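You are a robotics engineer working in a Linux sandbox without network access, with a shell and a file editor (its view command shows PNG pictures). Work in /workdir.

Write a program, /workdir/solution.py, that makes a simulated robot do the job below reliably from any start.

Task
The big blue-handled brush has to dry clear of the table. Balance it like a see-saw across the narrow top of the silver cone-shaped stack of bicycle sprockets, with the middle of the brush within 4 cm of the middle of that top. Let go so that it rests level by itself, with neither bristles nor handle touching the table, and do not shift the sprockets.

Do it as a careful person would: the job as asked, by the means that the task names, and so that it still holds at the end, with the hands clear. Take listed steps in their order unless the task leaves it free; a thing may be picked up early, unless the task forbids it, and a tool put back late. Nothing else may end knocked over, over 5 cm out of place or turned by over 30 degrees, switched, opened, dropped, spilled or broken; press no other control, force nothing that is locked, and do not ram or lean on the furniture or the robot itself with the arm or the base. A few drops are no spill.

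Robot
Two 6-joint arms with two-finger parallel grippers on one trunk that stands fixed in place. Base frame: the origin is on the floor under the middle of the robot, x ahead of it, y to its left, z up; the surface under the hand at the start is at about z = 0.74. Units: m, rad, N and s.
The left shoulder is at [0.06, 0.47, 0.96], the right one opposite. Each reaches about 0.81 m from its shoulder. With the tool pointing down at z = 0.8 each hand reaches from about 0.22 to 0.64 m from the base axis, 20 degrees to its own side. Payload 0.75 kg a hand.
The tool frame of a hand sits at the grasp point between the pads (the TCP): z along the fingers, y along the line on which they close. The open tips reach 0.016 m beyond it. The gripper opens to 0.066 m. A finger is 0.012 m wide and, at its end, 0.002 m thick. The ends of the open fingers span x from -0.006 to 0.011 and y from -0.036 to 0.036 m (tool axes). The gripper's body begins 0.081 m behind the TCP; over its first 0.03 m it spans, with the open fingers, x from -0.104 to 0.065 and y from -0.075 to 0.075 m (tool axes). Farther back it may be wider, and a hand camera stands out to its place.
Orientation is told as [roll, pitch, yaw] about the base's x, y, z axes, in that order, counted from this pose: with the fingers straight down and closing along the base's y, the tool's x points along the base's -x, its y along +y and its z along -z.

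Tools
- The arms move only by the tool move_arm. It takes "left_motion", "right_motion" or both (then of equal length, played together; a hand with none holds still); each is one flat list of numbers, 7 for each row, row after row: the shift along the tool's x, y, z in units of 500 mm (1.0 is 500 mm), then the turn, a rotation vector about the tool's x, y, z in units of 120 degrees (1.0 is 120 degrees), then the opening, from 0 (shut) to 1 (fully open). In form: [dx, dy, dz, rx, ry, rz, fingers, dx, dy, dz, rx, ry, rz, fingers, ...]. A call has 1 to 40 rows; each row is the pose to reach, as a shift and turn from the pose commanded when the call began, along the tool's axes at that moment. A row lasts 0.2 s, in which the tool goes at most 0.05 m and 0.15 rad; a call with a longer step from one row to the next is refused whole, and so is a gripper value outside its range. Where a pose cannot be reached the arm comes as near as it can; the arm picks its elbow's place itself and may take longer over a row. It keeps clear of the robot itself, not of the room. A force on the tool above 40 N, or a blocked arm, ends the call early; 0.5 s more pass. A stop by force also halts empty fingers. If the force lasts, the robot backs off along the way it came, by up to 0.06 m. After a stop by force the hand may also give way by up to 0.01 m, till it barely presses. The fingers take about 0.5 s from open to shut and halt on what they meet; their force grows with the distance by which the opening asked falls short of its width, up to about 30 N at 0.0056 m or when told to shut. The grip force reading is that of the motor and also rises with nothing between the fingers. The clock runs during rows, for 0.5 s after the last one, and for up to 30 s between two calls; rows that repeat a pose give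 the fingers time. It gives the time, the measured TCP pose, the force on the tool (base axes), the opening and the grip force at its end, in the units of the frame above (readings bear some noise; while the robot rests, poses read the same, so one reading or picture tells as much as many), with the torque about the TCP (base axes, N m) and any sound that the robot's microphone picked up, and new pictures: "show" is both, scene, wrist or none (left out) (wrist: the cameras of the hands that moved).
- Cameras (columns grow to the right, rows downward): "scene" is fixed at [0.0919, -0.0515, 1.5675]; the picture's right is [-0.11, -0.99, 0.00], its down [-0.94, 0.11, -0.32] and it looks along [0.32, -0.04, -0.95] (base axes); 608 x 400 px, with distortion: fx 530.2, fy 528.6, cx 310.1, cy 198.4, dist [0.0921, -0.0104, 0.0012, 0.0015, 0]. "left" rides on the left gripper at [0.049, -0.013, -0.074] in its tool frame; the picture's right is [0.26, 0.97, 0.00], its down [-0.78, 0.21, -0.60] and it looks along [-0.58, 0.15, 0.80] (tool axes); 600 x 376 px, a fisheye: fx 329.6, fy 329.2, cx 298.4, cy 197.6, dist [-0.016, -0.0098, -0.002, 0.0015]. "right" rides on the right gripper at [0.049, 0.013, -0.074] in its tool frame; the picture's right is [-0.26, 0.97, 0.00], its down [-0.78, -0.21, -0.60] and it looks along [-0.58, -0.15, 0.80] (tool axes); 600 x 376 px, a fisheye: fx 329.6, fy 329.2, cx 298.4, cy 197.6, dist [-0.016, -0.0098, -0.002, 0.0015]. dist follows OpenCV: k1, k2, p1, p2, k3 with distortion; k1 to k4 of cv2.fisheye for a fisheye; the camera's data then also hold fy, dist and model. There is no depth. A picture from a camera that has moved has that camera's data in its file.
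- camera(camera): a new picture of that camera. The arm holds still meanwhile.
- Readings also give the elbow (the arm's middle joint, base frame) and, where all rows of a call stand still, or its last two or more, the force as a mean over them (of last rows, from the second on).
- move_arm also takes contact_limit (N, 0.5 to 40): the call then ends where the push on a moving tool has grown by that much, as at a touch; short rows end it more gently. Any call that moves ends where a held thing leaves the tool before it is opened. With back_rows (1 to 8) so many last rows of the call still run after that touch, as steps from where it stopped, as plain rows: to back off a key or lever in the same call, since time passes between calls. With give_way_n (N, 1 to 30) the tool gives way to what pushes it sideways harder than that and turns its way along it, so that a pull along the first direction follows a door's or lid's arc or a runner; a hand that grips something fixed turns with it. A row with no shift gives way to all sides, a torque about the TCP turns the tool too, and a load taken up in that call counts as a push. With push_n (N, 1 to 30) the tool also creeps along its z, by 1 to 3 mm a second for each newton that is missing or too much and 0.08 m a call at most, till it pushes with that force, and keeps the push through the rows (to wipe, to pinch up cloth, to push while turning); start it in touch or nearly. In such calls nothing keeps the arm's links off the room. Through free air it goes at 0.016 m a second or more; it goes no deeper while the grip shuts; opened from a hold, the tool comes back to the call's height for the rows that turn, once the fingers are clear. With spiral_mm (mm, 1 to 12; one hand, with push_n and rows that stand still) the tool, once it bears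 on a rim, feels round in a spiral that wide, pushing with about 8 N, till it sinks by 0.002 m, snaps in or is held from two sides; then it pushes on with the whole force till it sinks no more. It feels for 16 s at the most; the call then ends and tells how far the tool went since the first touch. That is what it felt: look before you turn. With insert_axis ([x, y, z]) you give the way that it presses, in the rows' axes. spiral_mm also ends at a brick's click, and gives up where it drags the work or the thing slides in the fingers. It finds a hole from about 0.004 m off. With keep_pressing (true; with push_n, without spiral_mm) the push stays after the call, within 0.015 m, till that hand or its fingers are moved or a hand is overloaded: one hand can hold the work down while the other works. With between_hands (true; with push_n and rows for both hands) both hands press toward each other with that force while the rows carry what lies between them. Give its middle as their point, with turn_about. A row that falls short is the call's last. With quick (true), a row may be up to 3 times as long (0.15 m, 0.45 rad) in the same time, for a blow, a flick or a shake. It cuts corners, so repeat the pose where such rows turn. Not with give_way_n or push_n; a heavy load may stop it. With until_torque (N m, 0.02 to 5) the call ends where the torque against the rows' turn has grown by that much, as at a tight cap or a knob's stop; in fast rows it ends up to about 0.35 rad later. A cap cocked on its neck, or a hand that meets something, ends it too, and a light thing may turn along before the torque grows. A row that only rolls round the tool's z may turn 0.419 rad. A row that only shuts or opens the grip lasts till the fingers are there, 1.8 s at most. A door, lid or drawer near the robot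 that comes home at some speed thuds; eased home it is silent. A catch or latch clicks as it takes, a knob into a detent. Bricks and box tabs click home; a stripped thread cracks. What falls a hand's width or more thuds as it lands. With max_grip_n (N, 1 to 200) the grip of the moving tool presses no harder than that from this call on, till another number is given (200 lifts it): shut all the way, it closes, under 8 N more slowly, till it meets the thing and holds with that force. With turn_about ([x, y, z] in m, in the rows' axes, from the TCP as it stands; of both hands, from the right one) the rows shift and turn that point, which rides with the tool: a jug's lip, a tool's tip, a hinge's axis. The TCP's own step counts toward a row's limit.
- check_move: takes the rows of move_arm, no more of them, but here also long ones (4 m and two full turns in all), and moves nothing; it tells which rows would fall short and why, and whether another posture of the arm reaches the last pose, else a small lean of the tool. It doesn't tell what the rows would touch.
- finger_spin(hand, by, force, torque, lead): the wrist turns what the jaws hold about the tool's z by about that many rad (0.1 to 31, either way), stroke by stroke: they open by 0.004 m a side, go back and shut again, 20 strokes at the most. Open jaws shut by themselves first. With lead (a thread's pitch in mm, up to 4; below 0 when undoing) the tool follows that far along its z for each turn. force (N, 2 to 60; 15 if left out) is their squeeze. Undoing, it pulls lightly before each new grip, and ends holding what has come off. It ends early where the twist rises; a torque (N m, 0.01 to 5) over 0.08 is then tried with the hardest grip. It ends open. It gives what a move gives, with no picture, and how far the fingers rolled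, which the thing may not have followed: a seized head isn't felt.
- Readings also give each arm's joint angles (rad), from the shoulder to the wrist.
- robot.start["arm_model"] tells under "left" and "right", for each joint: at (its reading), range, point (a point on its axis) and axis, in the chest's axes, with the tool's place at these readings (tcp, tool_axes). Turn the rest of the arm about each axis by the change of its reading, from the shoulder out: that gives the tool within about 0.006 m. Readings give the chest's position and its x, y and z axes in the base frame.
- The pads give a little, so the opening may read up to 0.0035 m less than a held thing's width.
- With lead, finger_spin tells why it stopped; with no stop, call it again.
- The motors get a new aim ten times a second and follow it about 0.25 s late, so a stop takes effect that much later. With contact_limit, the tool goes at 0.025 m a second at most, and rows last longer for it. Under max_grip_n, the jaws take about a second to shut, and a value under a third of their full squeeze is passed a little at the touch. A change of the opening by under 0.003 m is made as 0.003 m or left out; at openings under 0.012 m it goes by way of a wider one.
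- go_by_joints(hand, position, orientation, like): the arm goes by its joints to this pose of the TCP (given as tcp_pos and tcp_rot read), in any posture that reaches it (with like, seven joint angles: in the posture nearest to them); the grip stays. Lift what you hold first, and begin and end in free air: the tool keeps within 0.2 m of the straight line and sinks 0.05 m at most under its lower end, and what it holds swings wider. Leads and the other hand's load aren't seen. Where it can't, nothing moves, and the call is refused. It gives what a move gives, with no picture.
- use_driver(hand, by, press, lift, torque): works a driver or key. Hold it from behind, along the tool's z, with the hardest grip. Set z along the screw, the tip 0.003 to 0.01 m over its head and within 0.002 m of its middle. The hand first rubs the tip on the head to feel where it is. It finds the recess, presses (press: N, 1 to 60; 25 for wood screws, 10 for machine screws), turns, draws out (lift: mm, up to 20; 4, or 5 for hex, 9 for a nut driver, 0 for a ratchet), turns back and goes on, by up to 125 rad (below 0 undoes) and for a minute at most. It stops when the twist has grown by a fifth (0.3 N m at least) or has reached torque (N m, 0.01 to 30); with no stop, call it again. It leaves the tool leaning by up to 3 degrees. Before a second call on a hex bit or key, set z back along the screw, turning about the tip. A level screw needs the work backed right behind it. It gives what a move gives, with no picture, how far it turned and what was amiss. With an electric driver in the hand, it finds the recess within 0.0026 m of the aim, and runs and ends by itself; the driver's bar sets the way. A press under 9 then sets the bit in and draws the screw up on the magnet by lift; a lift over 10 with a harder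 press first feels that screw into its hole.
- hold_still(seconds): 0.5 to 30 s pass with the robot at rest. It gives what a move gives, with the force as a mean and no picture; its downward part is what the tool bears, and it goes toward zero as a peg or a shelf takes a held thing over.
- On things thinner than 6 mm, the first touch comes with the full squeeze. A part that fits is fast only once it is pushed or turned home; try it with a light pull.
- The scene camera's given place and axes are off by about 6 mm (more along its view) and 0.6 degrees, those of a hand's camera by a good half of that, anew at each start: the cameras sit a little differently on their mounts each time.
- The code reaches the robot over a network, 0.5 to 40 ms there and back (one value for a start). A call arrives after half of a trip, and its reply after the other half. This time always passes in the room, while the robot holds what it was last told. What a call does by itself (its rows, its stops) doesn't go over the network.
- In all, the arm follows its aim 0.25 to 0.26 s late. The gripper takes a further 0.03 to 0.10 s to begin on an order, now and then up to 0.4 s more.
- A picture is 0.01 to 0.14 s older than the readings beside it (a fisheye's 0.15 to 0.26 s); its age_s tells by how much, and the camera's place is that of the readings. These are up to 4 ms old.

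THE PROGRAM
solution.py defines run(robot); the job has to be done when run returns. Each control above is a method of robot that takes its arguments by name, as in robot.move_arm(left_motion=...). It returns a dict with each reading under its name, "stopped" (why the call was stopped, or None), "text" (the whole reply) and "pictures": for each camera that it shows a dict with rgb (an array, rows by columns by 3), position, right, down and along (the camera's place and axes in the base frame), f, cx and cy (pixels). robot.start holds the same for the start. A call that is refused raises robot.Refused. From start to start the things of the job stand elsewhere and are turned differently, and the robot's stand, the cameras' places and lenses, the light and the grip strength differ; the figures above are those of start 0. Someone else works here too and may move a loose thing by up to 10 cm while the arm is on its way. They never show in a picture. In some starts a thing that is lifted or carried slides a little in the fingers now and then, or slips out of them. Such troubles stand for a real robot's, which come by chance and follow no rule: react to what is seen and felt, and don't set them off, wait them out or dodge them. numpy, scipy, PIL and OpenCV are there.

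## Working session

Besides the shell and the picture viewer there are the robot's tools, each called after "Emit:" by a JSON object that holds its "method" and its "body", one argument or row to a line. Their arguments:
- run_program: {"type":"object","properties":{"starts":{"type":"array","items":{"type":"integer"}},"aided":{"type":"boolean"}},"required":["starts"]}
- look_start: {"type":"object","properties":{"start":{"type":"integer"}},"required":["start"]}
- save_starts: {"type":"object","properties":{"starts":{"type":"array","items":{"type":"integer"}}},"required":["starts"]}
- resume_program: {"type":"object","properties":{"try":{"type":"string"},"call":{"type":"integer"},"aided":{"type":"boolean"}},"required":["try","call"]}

Start 0 reads:
t: 0.0
left_tcp_pos: [0.409, 0.0838, 0.9393]
left_tcp_rot: [0.009, 0.009, -0.002]
left_force: [0.3, 0.1, 0.2]
left_torque: [0.01, 0.0, 0.01]
left_gripper_width: 0.0661
left_grasp_force: 0.1
left_joint angles: [0.836, 0.628, 0.0, 1.037, 0.002, 1.489, 0.833]
left_elbow: [0.211, 0.3031, 1.1679]
right_tcp_pos: [0.3665, -0.2014, 0.9812]
right_tcp_rot: [-0.007, 0.005, 0.002]
right_force: [0.1, 0.2, -0.5]
right_torque: [0.03, -0.06, 0.02]
right_gripper_width: 0.0661
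right_grasp_force: 0.1
right_joint angles: [0.721, 0.192, 0.0, 1.587, 0.0, 1.374, 0.717]
right_elbow: [0.147, -0.394, 1.2428]
chest position: [-0.0, 0.0001, 0.96]
chest axes: [[1.0, -0.0002, 0.0], [0.0002, 1.0, 0.0], [0.0, 0.0, 1.0]]
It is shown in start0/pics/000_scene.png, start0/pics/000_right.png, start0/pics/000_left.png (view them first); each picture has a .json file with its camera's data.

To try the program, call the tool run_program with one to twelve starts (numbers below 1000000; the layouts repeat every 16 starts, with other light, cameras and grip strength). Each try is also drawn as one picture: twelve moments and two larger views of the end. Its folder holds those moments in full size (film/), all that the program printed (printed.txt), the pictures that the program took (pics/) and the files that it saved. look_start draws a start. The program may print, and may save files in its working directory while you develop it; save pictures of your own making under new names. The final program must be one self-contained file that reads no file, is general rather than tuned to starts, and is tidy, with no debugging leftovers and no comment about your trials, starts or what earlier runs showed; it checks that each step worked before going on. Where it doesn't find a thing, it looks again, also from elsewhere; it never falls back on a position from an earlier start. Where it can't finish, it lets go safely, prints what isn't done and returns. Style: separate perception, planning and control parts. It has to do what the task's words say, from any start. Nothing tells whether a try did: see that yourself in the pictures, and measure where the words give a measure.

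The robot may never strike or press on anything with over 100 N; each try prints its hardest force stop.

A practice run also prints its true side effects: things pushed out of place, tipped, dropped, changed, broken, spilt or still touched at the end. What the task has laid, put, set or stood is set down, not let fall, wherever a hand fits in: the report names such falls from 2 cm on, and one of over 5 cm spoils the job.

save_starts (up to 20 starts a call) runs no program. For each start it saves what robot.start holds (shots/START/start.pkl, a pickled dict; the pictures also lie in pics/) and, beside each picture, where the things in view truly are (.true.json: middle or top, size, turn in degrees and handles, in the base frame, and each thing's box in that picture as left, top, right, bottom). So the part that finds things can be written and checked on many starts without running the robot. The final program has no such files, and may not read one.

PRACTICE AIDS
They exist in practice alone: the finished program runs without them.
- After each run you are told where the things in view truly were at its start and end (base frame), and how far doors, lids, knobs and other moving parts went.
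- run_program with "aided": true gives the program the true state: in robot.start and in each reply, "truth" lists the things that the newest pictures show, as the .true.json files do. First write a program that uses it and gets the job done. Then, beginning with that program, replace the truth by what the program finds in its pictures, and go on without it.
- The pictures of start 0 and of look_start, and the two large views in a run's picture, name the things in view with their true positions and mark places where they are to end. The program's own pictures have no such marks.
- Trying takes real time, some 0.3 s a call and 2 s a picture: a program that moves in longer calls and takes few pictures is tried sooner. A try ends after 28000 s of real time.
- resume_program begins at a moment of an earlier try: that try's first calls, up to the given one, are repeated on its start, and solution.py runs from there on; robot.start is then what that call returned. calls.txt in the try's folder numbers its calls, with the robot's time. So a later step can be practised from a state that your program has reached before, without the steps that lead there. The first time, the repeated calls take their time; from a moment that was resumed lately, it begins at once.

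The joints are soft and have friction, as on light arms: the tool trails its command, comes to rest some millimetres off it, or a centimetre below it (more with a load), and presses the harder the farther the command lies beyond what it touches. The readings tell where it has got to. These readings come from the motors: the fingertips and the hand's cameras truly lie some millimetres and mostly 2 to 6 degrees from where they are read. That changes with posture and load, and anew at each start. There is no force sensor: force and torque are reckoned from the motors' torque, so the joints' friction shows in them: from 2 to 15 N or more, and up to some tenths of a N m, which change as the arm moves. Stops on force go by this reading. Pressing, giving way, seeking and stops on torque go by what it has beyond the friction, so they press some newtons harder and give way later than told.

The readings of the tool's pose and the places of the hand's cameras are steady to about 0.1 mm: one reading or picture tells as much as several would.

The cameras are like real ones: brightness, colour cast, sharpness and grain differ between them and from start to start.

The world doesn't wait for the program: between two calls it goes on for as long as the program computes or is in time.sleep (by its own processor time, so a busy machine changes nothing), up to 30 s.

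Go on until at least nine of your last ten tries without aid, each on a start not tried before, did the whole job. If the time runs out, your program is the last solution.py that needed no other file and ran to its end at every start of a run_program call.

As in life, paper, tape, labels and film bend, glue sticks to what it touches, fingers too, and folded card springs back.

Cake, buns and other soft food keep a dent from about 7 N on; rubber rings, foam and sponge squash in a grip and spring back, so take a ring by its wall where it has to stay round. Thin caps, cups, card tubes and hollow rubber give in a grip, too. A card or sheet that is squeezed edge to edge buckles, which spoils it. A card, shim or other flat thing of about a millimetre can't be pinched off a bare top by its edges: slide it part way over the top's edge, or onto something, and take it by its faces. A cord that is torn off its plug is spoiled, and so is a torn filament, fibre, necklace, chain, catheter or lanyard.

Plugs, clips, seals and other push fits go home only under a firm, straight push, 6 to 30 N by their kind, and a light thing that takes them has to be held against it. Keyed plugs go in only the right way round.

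```bash
cd /workdir; ls -R . | head -50; cat start0/pics/*.json; nproc; python -c "import cv2,scipy,numpy;print(cv2.__version__,scipy.__version__,numpy.__version__)"; pip list 2>/dev/null | head -80
```

```text
.:
pics
start0

./pics:

./start0:
pics

./start0/pics:
000_left.json
000_left.png
000_right.json
000_right.png
000_scene.json
000_scene.png
{"position": [0.3606, 0.0709, 1.014], "right": [-0.2528, 0.9675, 0.01], "down": [0.7818, 0.1982, 0.5913], "along": [0.5701, 0.1573, -0.8064], "f": 329.6, "cx": 298.4, "cy": 197.6, "fy": 329.2, "dist": [-0.016, -0.0098, -0.002, 0.0015], "model": "fisheye", "age_s": 0.157}{"position": [0.3173, -0.1881, 1.0556], "right": [0.2557, 0.9668, -0.0089], "down": [0.7791, -0.2006, 0.5938], "along": [0.5722, -0.1588, -0.8045], "f": 329.6, "cx": 298.4, "cy": 197.6, "fy": 329.2, "dist": [-0.016, -0.0098, -0.002, 0.0015], "model": "fisheye", "age_s": 0.17}{"position": [0.0919, -0.0515, 1.5675], "right": [-0.1116, -0.9938, 0.0], "down": [-0.9413, 0.1057, -0.3205], "along": [0.3184, -0.0358, -0.9473], "f": 530.2, "cx": 310.1, "cy": 198.4, "fy": 528.6, "dist": [0.0921, -0.0104, 0.0012, 0.0015, 0], "model": "radial", "age_s": 0.052}2
4.12.0 1.16.1 2.3.5
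```

View /workdir/start0/pics/000_scene.png

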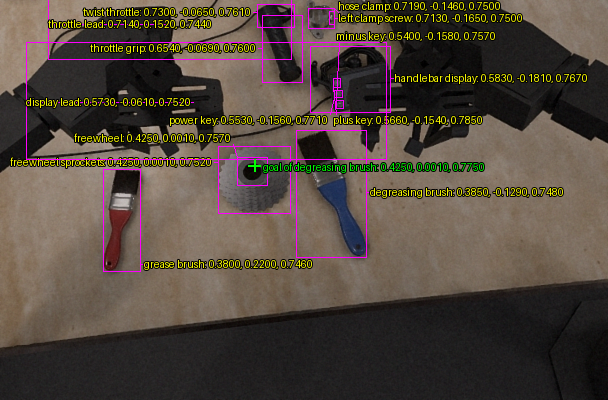

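View /workdir/start0/pics/000_right.png

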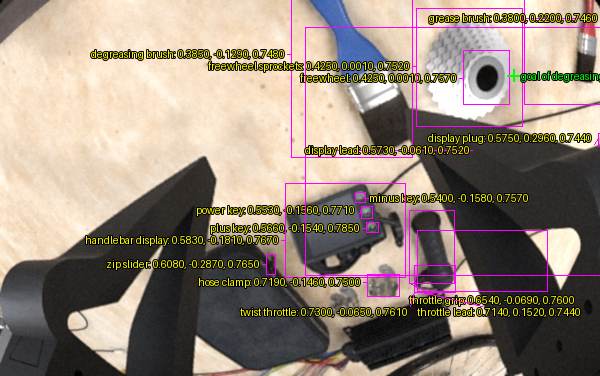

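View /workdir/start0/pics/000_left.png

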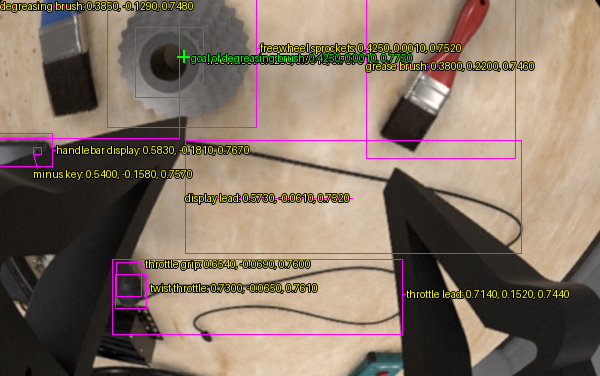

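Emit:
{"method": "save_starts", "body": {
  "starts": [0,1,2,3,4,5,6,7,8,9,10,11,12,13,14,15]
}}

```text
shots/0: start.pkl, pics/000_scene.true.json, pics/000_right.true.json, pics/000_left.true.json
shots/1: start.pkl, pics/000_scene.true.json, pics/000_right.true.json, pics/000_left.true.json
shots/2: start.pkl, pics/000_scene.true.json, pics/000_right.true.json, pics/000_left.true.json
shots/3: start.pkl, pics/000_scene.true.json, pics/000_right.true.json, pics/000_left.true.json
shots/4: start.pkl, pics/000_scene.true.json, pics/000_right.true.json, pics/000_left.true.json
shots/5: start.pkl, pics/000_scene.true.json, pics/000_right.true.json, pics/000_left.true.json
shots/6: start.pkl, pics/000_scene.true.json, pics/000_right.true.json, pics/000_left.true.json
shots/7: start.pkl, pics/000_scene.true.json, pics/000_right.true.json, pics/000_left.true.json
shots/8: start.pkl, pics/000_scene.true.json, pics/000_right.true.json, pics/000_left.true.json
shots/9: start.pkl, pics/000_scene.true.json, pics/000_right.true.json, pics/000_left.true.json
shots/10: start.pkl, pics/000_scene.true.json, pics/000_right.true.json, pics/000_left.true.json
shots/11: start.pkl, pics/000_scene.true.json, pics/000_right.true.json, pics/000_left.true.json
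shots/12: start.pkl, pics/000_scene.true.json, pics/000_right.true.json, pics/000_left.true.json
shots/13: start.pkl, pics/000_scene.true.json, pics/000_right.true.json, pics/000_left.true.json
shots/14: start.pkl, pics/000_scene.true.json, pics/000_right.true.json, pics/000_left.true.json
shots/15: start.pkl, pics/000_scene.true.json, pics/000_right.true.json, pics/000_left.true.json
```

```bash
cd /workdir; ls shots/0 shots/0/pics; cat shots/0/pics/000_scene.true.json; echo; python -c "
import pickle
d=pickle.load(open('shots/0/start.pkl','rb'))
for k,v in d.items():
    if k=='pictures':
        for c,p in v.items(): print(c,{a:(b.shape if a=='rgb' else b) for a,b in p.items()})
    else: print(k,repr(v))
"
python - <<'E'
import cv2,numpy as np
ims=[cv2.imread(f'/workdir/shots/{i}/pics/000_scene.png') for i in range(16)]
for k in range(2):
    cv2.imwrite(f'/tmp/sc{k}.png',np.vstack([np.hstack(ims[k*8+r*2:k*8+r*2+2]) for r in range(4)]))
E
```

```text
shots/0:
pics
start.pkl

shots/0/pics:
000_left.json
000_left.png
000_left.true.json
000_right.json
000_right.png
000_right.true.json
000_scene.json
000_scene.png
000_scene.true.json
{"time_s": 0.0, "things": [{"name": "degreasing brush", "centre": [0.385, -0.129, 0.748], "size": [0.22, 0.051, 0.017], "yaw": 14.0, "tilt": 0, "foot_top_z": [0.74, 0.757], "handles": [[0.323, -0.145, 0.748]], "box": [296, 130, 366, 257]}, {"name": "freewheel", "centre": [0.425, 0.001, 0.757], "size": [0.049, 0.049, 0.034], "yaw": -92.0, "tilt": 0, "foot_top_z": [0.74, 0.774], "box": [237, 157, 267, 185]}, {"name": "freewheel sprockets", "centre": [0.425, 0.001, 0.752], "moves": "turns", "axis": [0.0, 0.0, 1.0], "pivot": [0.425, 0.001, 0.74], "now": 0.0, "shut_open": [0.0, 360.0], "box": [218, 146, 290, 213]}, {"name": "grease brush", "centre":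 [0.38, 0.22, 0.746], "size": [0.165, 0.038, 0.012], "yaw": -10.0, "tilt": 0, "foot_top_z": [0.74, 0.753], "handles": [[0.333, 0.228, 0.746]], "box": [103, 169, 140, 271]}, {"name": "plus key", "centre": [0.566, -0.154, 0.785], "handles": [[0.565, -0.154, 0.786]], "moves": "slides", "axis": [0.72, 0.1, -0.69], "now": -0.0, "shut_open": [0.0, 0.002], "box": [333, 78, 340, 87]}, {"name": "power key", "centre": [0.553, -0.156, 0.771], "handles": [[0.552, -0.156, 0.772]], "moves": "slides", "axis": [0.72, 0.1, -0.69], "now": -0.0, "shut_open": [0.0, 0.002], "box": [334, 90, 342, 97]}, {"name": "display lead", "centre": [0.573, -0.061, 0.752], "corners": [[0.621, -0.232, 0.78], [0.558, 0.44, 0.742], [0.523, 0.442, 0.742], [0.571, -0.233, 0.749]], "top_z": 0.786, "box": [26, 42, 386, 159]}, {"name": "minus key", "centre": [0.54, -0.158, 0.757], "handles": [[0.539, -0.158, 0.759]], "moves": "slides", "axis": [0.72, 0.1, -0.69], "now": -0.0, "shut_open": [0.0, 0.002], "box": [336, 100, 343, 108]}, {"name": "handlebar display", "centre": [0.583, -0.181, 0.767], "size": [0.138, 0.106, 0.055], "yaw": -90.0, "tilt": 1, "foot_top_z": [0.739, 0.796], "box": [310, 46, 390, 112]}, {"name": "display plug", "centre": [0.575, 0.296, 0.744], "size": [0.012, 0.008, 0.027], "yaw": 180.0, "tilt": 90, "foot_top_z": [0.74, 0.748]}, {"name": "throttle grip", "centre": [0.654, -0.069, 0.76], "handles": [[0.658, -0.068, 0.76]], "moves": "turns", "axis": [0.98, 0.21, 0.0], "pivot": [0.727, -0.053, 0.761], "now": -0.0, "shut_open": [0.0, 65.0], "box": [262, 15, 302, 82]}, {"name": "zip slider", "centre": [0.608, -0.287, 0.765], "handles": [[0.607, -0.284, 0.758]], "moves": "slides", "axis": [0.98, 0.21, 0.0], "now": 0.0, "shut_open": [0.0, 0.197]}, {"name": "throttle lead", "centre": [0.714, 0.152, 0.744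], "corners": [[0.828, 0.052, 0.744], [0.722, 0.333, 0.742], [0.637, 0.303, 0.742], [0.737, -0.093, 0.761]], "top_z": 0.768, "box": [48, -8, 291, 59]}, {"name": "twist throttle", "centre": [0.73, -0.065, 0.761], "size": [0.064, 0.023, 0.041], "yaw": -78.0, "tilt": 0, "foot_top_z": [0.74, 0.781], "box": [257, 4, 294, 27]}, {"name": "left clamp screw", "centre": [0.713, -0.165, 0.75], "moves": "turns", "axis": [0.99, -0.1, -0.01], "pivot": [0.724, -0.166, 0.75], "now": 0.0, "shut_open": [0.0, 360.0], "box": [329, 11, 334, 24]}, {"name": "hose clamp", "centre": [0.719, -0.146, 0.75], "size": [0.049, 0.026, 0.012], "yaw": -90.0, "tilt": 0, "foot_top_z": [0.744, 0.756], "box": [308, 8, 334, 28]}]}
stopped None
text 't: 0.0\nleft_tcp_pos: [0.409, 0.0838, 0.9393]\nleft_tcp_rot: [0.009, 0.009, -0.002]\nleft_force: [0.3, 0.1, 0.2]\nleft_torque: [0.01, 0.0, 0.01]\nleft_gripper_width: 0.0661\nleft_grasp_force: 0.1\nleft_joint angles: [0.836, 0.628, 0.0, 1.037, 0.002, 1.489, 0.833]\nleft_elbow: [0.211, 0.3031, 1.1679]\nright_tcp_pos: [0.3665, -0.2014, 0.9812]\nright_tcp_rot: [-0.007, 0.005, 0.002]\nright_force: [0.1, 0.2, -0.5]\nright_torque: [0.03, -0.06, 0.02]\nright_gripper_width: 0.0661\nright_grasp_force: 0.1\nright_joint angles: [0.721, 0.192, 0.0, 1.587, 0.0, 1.374, 0.717]\nright_elbow: [0.147, -0.394, 1.2428]\nchest position: [-0.0, 0.0001, 0.96]\nchest axes: [[1.0, -0.0002, 0.0], [0.0002, 1.0, 0.0], [0.0, 0.0, 1.0]]'
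t 0.0
left_tcp_pos [0.409, 0.0838, 0.9393]
left_tcp_rot [0.009, 0.009, -0.002]
left_force [0.3, 0.1, 0.2]
left_torque [0.01, 0.0, 0.01]
left_gripper_width 0.0661
left_grasp_force 0.1
left_joint angles [0.836, 0.628, 0.0, 1.037, 0.002, 1.489, 0.833]
left_elbow [0.211, 0.3031, 1.1679]
right_tcp_pos [0.3665, -0.2014, 0.9812]
right_tcp_rot [-0.007, 0.005, 0.002]
right_force [0.1, 0.2, -0.5]
right_torque [0.03, -0.06, 0.02]
right_gripper_width 0.0661
right_grasp_force 0.1
right_joint angles [0.721, 0.192, 0.0, 1.587, 0.0, 1.374, 0.717]
right_elbow [0.147, -0.394, 1.2428]
chest position [-0.0, 0.0001, 0.96]
chest axes [[1.0, -0.0002, 0.0], [0.0002, 1.0, 0.0], [0.0, 0.0, 1.0]]
scene {'position': array([ 0.0919, -0.0515,  1.5675]), 'right': array([-0.1116, -0.9938,  0.    ]), 'down': array([-0.9413,  0.1057, -0.3205]), 'along': array([ 0.3184, -0.0358, -0.9473]), 'f': 530.2, 'cx': 310.1, 'cy': 198.4, 'fy': 528.6, 'dist': array([ 0.0921, -0.0104,  0.0012,  0.0015,  0.    ]), 'model': 'radial', 'age_s': 0.052, 'rgb': (400, 608, 3)}
right {'position': array([ 0.3173, -0.1881,  1.0556]), 'right': array([ 0.2557,  0.9668, -0.0089]), 'down': array([ 0.7791, -0.2006,  0.5938]), 'along': array([ 0.5722, -0.1588, -0.8045]), 'f': 329.6, 'cx': 298.4, 'cy': 197.6, 'fy': 329.2, 'dist': array([-0.016 , -0.0098, -0.002 ,  0.0015]), 'model': 'fisheye', 'age_s': 0.17, 'rgb': (376, 600, 3)}
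left {'position': array([0.3606, 0.0709, 1.014 ]), 'right': array([-0.2528,  0.9675,  0.01  ]), 'down': array([0.7818, 0.1982, 0.5913]), 'along': array([ 0.5701,  0.1573, -0.8064]), 'f': 329.6, 'cx': 298.4, 'cy': 197.6, 'fy': 329.2, 'dist': array([-0.016 , -0.0098, -0.002 ,  0.0015]), 'model': 'fisheye', 'age_s': 0.157, 'rgb': (376, 600, 3)}
arm_model {'left': {'at': [0.83549, 0.62919, 0.0, 1.03707, 0.00157, 1.48859, 0.83252], 'range': [[-3.05433, 3.05433], [-1.81514, 1.22173], [0.0, 0.0], [0.03491, 3.10669], [-3.05433, 3.05433], [-1.8326, 2.19911], [-3.05433, 3.05433]], 'point': [[0.06, 0.47, -0.048], [0.06, 0.47, 0.0], [0.06, 0.47, 0.0], [0.2107, 0.3034, 0.2075], [0.3443, 0.1557, 0.1885], [0.4111, 0.0819, 0.179], [0.41, 0.0828, 0.0742]], 'axis': [[0.0, 0.0, -1.0], [0.7416, 0.6708, 0.0], [0.0, 0.0, 0.0], [0.7416, 0.6708, 0.0], [-0.6678, 0.7382, 0.0952], [0.7415, 0.6709, -0.0016], [0.01, -0.0087, 0.9999]], 'slides': [False, False, False, False, False, False, False], 'tcp': [0.4091, 0.0836, -0.0208], 'tool_axes': [[-1.0, 0.002, 0.0092], [0.0021, 1.0, 0.0087], [-0.0092, 0.0087, -0.9999]]}, 'right': {'at': [0.72047, 0.19268, 0.0, 1.58581, -0.00087, 1.37288, 0.71803], 'range': [[-3.05433, 3.05433], [-1.81514, 1.22173], [0.0, 0.0], [0.03491, 3.10669], [-3.05433, 3.05433], [-1.8326, 2.19911], [-3.05433, 3.05433]], 'point': [[0.06, -0.47, -0.048], [0.06, -0.47, 0.0], [0.06, -0.47, 0.0], [0.1471, -0.3935, 0.283], [0.2942, -0.2644, 0.2418], [0.3677, -0.1999, 0.2212], [0.367, -0.2006, 0.1164]], 'axis': [[0.0, 0.0, 1.0], [-0.6598, 0.7515, 0.0], [0.0, 0.0, 0.0], [-0.6598, 0.7515, 0.0], [0.7353, 0.6456, -0.2062], [-0.6599, 0.7514, -0.0008], [-0.0068, -0.0071, -1.0]], 'slides': [False, False, False, False, False, False, False], 'tcp': [0.3664, -0.2013, 0.0214], 'tool_axes': [[-1.0, -0.0018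, 0.006], [-0.0018, 1.0, -0.007], [-0.006, -0.0071, -1.0]]}}
```

View /tmp/sc0.png

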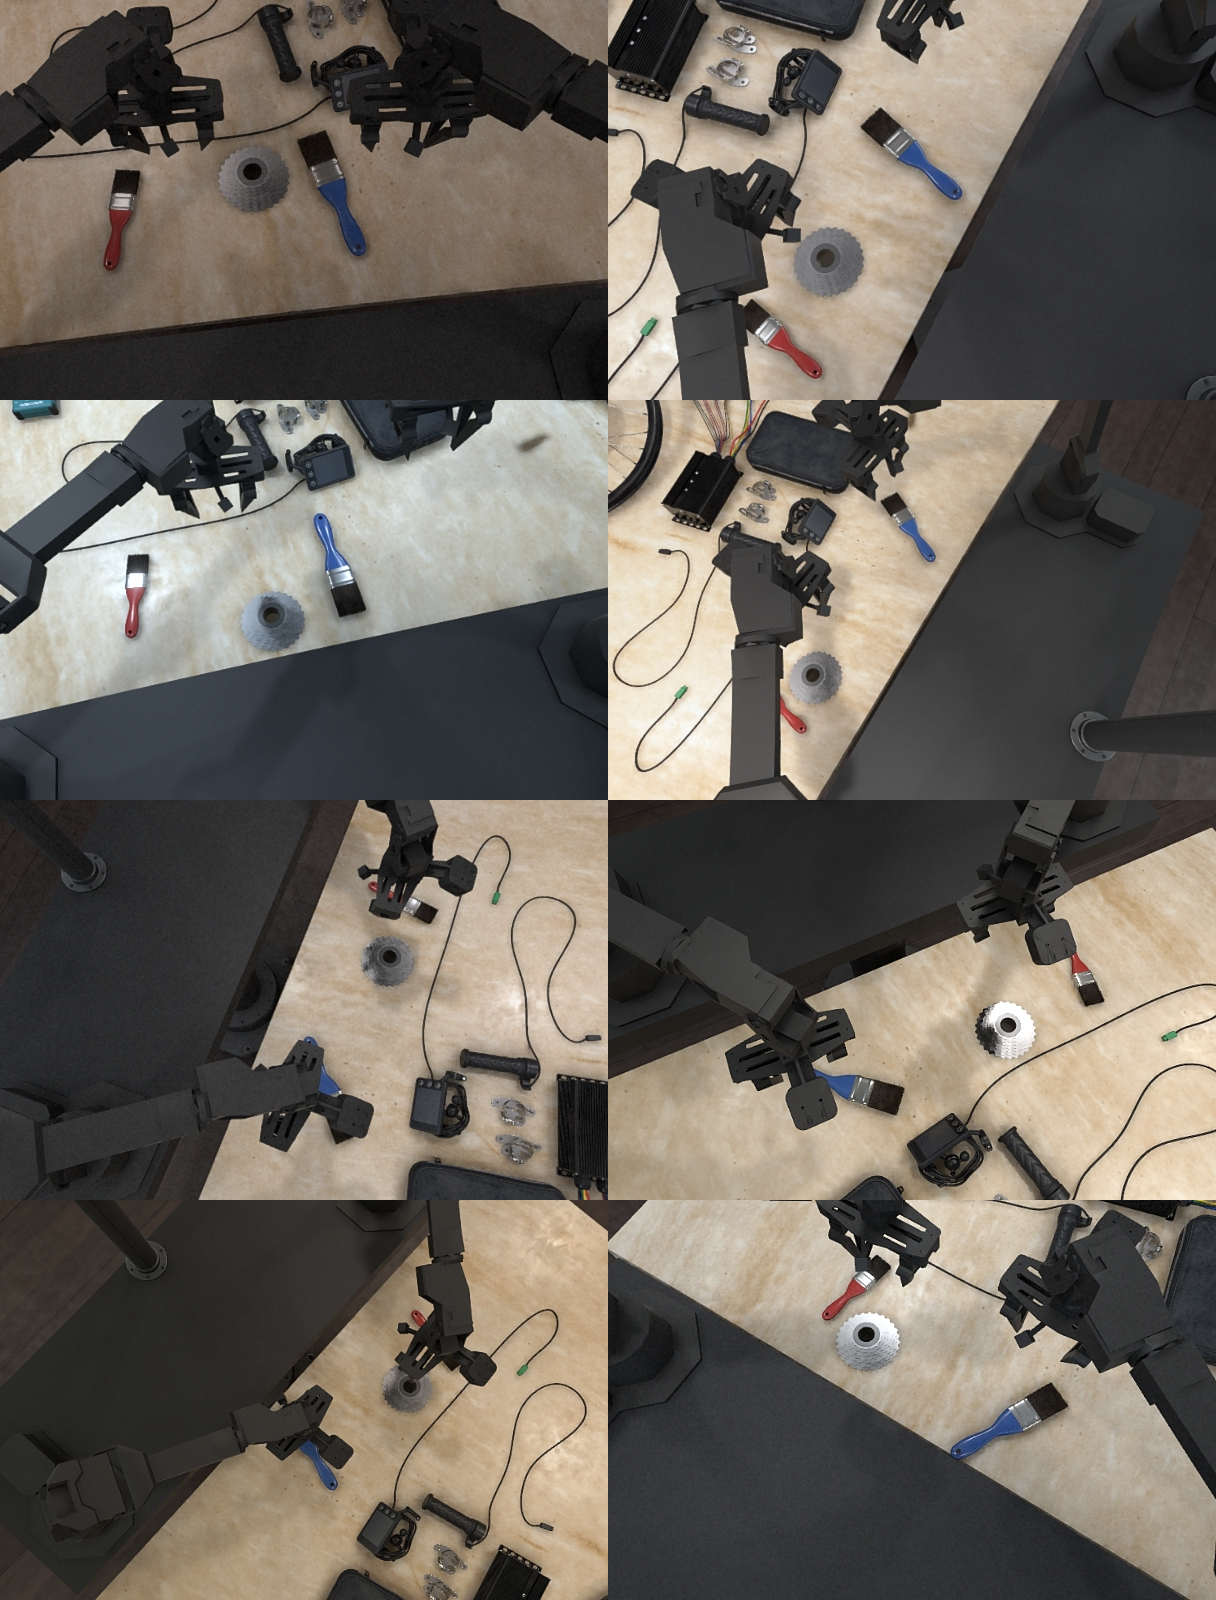

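View /tmp/sc1.png

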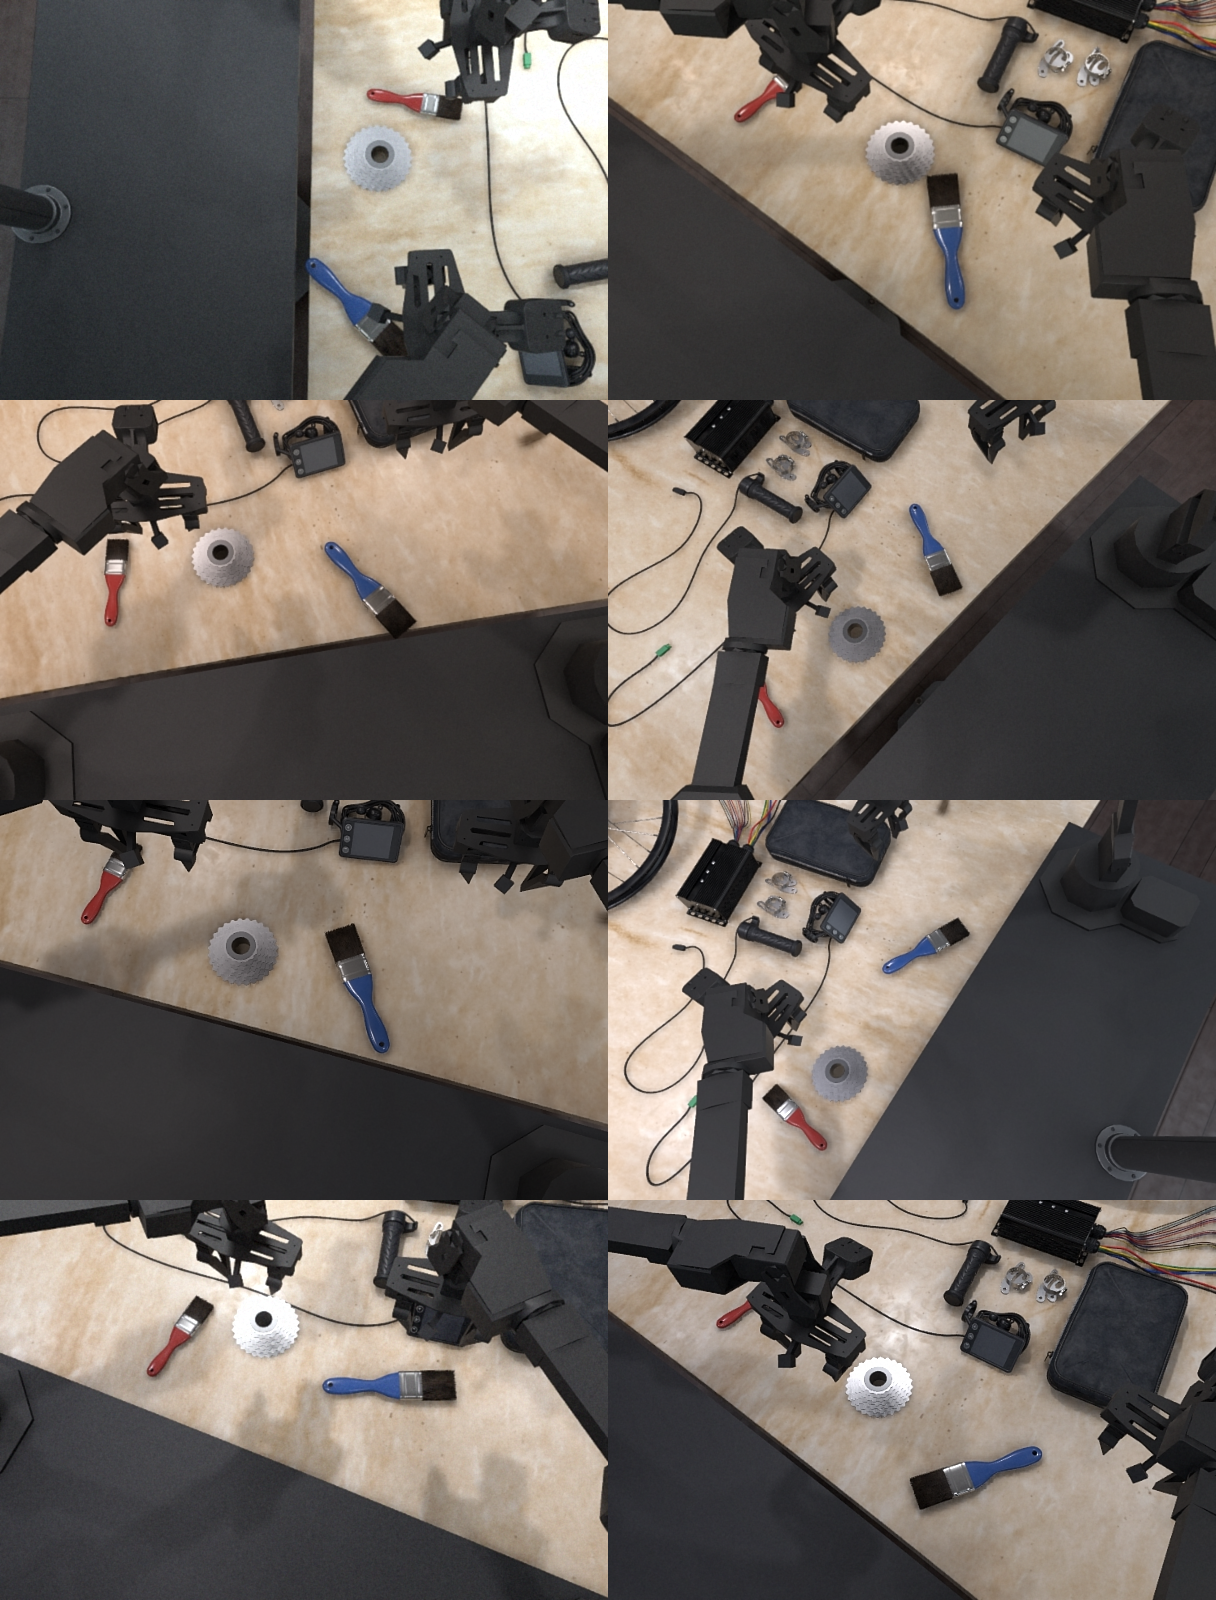

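```bash
cd /workdir; python - <<'E'
import json,pickle,numpy as np,glob
for i in range(16):
    d=pickle.load(open(f'shots/{i}/start.pkl','rb'))
    T={}
    for c in ['scene','left','right']:
        for t in json.load(open(f'shots/{i}/pics/000_{c}.true.json'))['things']: T[t['name']]=t
    b=T.get('degreasing brush',{});f=T.get('freewheel',{});g=T.get('grease brush',{})
    print(i,'B',b.get('centre'),b.get('yaw'),b.get('size'),b.get('foot_top_z'),b.get('handles'),'F',f.get('centre'),f.get('size'),f.get('foot_top_z'),'G',g.get('centre'))
    s=d['pictures']['scene']
    print('     L',d['left_tcp_pos'],'R',d['right_tcp_pos'],'cam',s['position'],s['f'],d['chest position'], T.get('handlebar display',{}).get('centre'))
E
python - <<'E'
import cv2,numpy as np,json
out=[]
for i in range(16):
    im=cv2.imread(f'/workdir/shots/{i}/pics/000_scene.png')
    T={t['name']:t for t in json.load(open(f'/workdir/shots/{i}/pics/000_scene.true.json'))['things']}
    b=T['freewheel sprockets']['box'];cx=(b[0]+b[2])/2;cy=(b[1]+b[3])/2
    out.append(cv2.resize(cv2.getRectSubPix(im,(100,100),(cx,cy)),(300,300),interpolation=cv2.INTER_CUBIC))
cv2.imwrite('/tmp/fw.png',np.vstack([np.hstack(out[r*4:r*4+4]) for r in range(4)]))
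ims=[cv2.imread(f'/workdir/shots/{i}/pics/000_{c}.png') for i in range(8) for c in ['left','right']]
cv2.imwrite(f'/tmp/w0.png',np.vstack([np.hstack(ims[r*2:r*2+2]) for r in range(4)]))
E
```

```text
0 B [0.385, -0.129, 0.748] 14.0 [0.22, 0.051, 0.017] [0.74, 0.757] [[0.323, -0.145, 0.748]] F [0.425, 0.001, 0.757] [0.049, 0.049, 0.034] [0.74, 0.774] G [0.38, 0.22, 0.746]
     L [0.409, 0.0838, 0.9393] R [0.3665, -0.2014, 0.9812] cam [ 0.0919 -0.0515  1.5675] 530.2 [-0.0, 0.0001, 0.96] [0.583, -0.181, 0.767]
1 B [0.345, -0.159, 0.748] -15.0 [0.22, 0.051, 0.017] [0.74, 0.757] [[0.283, -0.142, 0.748]] F [0.38, 0.075, 0.757] [0.049, 0.049, 0.034] [0.74, 0.774] G [0.38, 0.22, 0.746]
     L [0.4059, 0.0983, 0.9536] R [0.3735, -0.2483, 0.9683] cam [0.1812 0.1164 1.582 ] 492.2 [0.0003, 0.0002, 0.9601] [0.583, -0.181, 0.767]
2 B [0.359, -0.111, 0.748] -176.0 [0.22, 0.051, 0.017] [0.74, 0.757] [[0.423, -0.107, 0.748]] F [0.272, 0.029, 0.757] [0.049, 0.049, 0.034] [0.74, 0.774] G [0.38, 0.27, 0.746]
     L [0.411, 0.0744, 0.9316] R [0.3865, -0.2407, 1.0169] cam [-0.0186  0.0132  1.5691] 470.8 [0.0001, 0.0001, 0.9599] [0.583, -0.131, 0.767]
3 B [0.359, -0.263, 0.748] -28.0 [0.22, 0.051, 0.017] [0.74, 0.757] [[0.302, -0.233, 0.748]] F [0.345, 0.18, 0.757] [0.049, 0.049, 0.034] [0.74, 0.774] G [0.38, 0.27, 0.746]
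     L [0.3383, 0.1065, 1.0121] R [0.3765, -0.1824, 1.0165] cam [0.0922 0.1919 1.6392] 387.2 [-0.0002, 0.0001, 0.9599] [0.583, -0.131, 0.767]
4 B [0.414, -0.235, 0.748] -48.0 [0.22, 0.051, 0.017] [0.74, 0.757] [[0.371, -0.187, 0.748]] F [0.445, 0.073, 0.757] [0.049, 0.049, 0.034] [0.74, 0.774] G [0.43, 0.22, 0.746]
     L [0.3987, 0.1248, 0.931] R [0.3605, -0.2714, 0.9423] cam [ 0.381  -0.2561  1.6451] 422.2 [0.0001, 0.0, 0.9601] [0.633, -0.181, 0.767]
5 B [0.402, -0.209, 0.748] 49.0 [0.22, 0.051, 0.017] [0.74, 0.757] [[0.36, -0.258, 0.748]] F [0.432, 0.119, 0.757] [0.049, 0.049, 0.034] [0.74, 0.774] G [0.38, 0.32, 0.746]
     L [0.3383, 0.1042, 1.0067] R [0.3999, -0.2413, 0.9753] cam [ 0.5979 -0.1573  1.6089] 458.8 [-0.0, -0.0002, 0.9601] [0.583, -0.081, 0.767]
6 B [0.327, -0.065, 0.748] 163.0 [0.22, 0.051, 0.017] [0.74, 0.757] [[0.389, -0.084, 0.748]] F [0.406, 0.19, 0.757] [0.049, 0.049, 0.034] [0.74, 0.774] G [0.38, 0.32, 0.746]
     L [0.3599, 0.2135, 0.9646] R [0.2854, -0.0483, 0.9074] cam [ 0.3352 -0.0656  1.9744] 530.2 [-0.0001, 0.0001, 0.96] [0.583, -0.081, 0.767]
7 B [0.298, -0.107, 0.748] -28.0 [0.22, 0.051, 0.017] [0.74, 0.757] [[0.241, -0.077, 0.748]] F [0.302, 0.19, 0.757] [0.049, 0.049, 0.034] [0.74, 0.774] G [0.38, 0.27, 0.746]
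     L [0.3211, 0.1506, 1.0176] R [0.3407, -0.097, 1.0129] cam [ 0.0192 -0.0982  1.609 ] 510.9 [-0.0001, -0.0, 0.9601] [0.583, -0.131, 0.767]
8 B [0.28, -0.139, 0.748] -43.0 [0.22, 0.051, 0.017] [0.74, 0.757] [[0.233, -0.095, 0.748]] F [0.315, 0.118, 0.757] [0.049, 0.049, 0.034] [0.74, 0.774] G [0.38, 0.22, 0.746]
     L [0.3782, 0.1786, 1.0038] R [0.3266, -0.1372, 1.0105] cam [ 0.2017 -0.0967  1.6455] 530.2 [-0.0001, -0.0001, 0.9599] [0.583, -0.181, 0.767]
9 B [0.347, -0.133, 0.748] 42.0 [0.22, 0.051, 0.017] [0.74, 0.757] [[0.299, -0.176, 0.748]] F [0.42, 0.022, 0.757] [0.049, 0.049, 0.034] [0.74, 0.774] G [0.38, 0.27, 0.746]
     L [0.3446, 0.0797, 0.9834] R [0.3889, -0.2792, 0.9947] cam [ 0.1622 -0.2043  1.5842] 530.2 [0.0001, -0.0, 0.9601] [0.583, -0.131, 0.767]
10 B [0.291, -0.143, 0.748] -149.0 [0.22, 0.051, 0.017] [0.74, 0.757] [[0.346, -0.11, 0.748]] F [0.395, 0.116, 0.757] [0.049, 0.049, 0.034] [0.74, 0.774] G [0.38, 0.32, 0.746]
     L [0.3828, 0.1689, 0.9638] R [0.4493, -0.2359, 0.9579] cam [0.1036 0.0082 1.6267] 484.6 [0.0001, -0.0001, 0.9598] [0.583, -0.081, 0.767]
11 B [0.392, -0.232, 0.748] 155.0 [0.22, 0.051, 0.017] [0.74, 0.757] [[0.45, -0.259, 0.748]] F [0.373, 0.012, 0.757] [0.049, 0.049, 0.034] [0.74, 0.774] G [0.43, 0.22, 0.746]
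     L [0.4147, 0.052, 0.9298] R [0.3567, -0.3503, 1.025] cam [0.1573 0.0585 1.5986] 423.2 [0.0002, -0.0001, 0.96] [0.633, -0.181, 0.767]
12 B [0.31, -0.143, 0.748] 33.0 [0.22, 0.051, 0.017] [0.74, 0.757] [[0.256, -0.178, 0.748]] F [0.32, 0.064, 0.757] [0.049, 0.049, 0.034] [0.74, 0.774] G [0.38, 0.32, 0.746]
     L [0.3297, 0.1311, 1.0354] R [0.4466, -0.276, 0.9517] cam [ 0.0829 -0.1197  1.6035] 530.2 [-0.0, -0.0, 0.9601] [0.583, -0.081, 0.767]
13 B [0.31, -0.193, 0.748] -117.0 [0.22, 0.051, 0.017] [0.74, 0.757] [[0.339, -0.136, 0.748]] F [0.31, 0.151, 0.757] [0.049, 0.049, 0.034] [0.74, 0.774] G [0.33, 0.27, 0.746]
     L [0.3818, 0.1703, 0.9333] R [0.4579, -0.2695, 0.9389] cam [0.1024 0.1722 1.6057] 403.3 [-0.0001, 0.0001, 0.9601] [0.533, -0.131, 0.767]
14 B [0.381, -0.104, 0.748] -68.0 [0.22, 0.051, 0.017] [0.74, 0.757] [[0.357, -0.044, 0.748]] F [0.405, 0.137, 0.758] [0.049, 0.049, 0.034] [0.74, 0.776] G [0.33, 0.27, 0.746]
     L [0.3941, 0.1403, 0.9349] R [0.3975, -0.1288, 0.9639] cam [ 0.0757 -0.097   1.5933] 530.2 [-0.0001, -0.0002, 0.9602] [0.533, -0.131, 0.767]
15 B [0.357, -0.259, 0.748] 147.0 [0.22, 0.051, 0.017] [0.74, 0.757] [[0.411, -0.294, 0.748]] F [0.383, -0.029, 0.757] [0.049, 0.049, 0.034] [0.74, 0.774] G [0.38, 0.27, 0.746]
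     L [0.289, -0.0174, 0.9659] R [0.4143, -0.4255, 0.9725] cam [ 0.0899 -0.3369  1.5933] 530.2 [0.0002, -0.0001, 0.96] [0.583, -0.131, 0.767]
```

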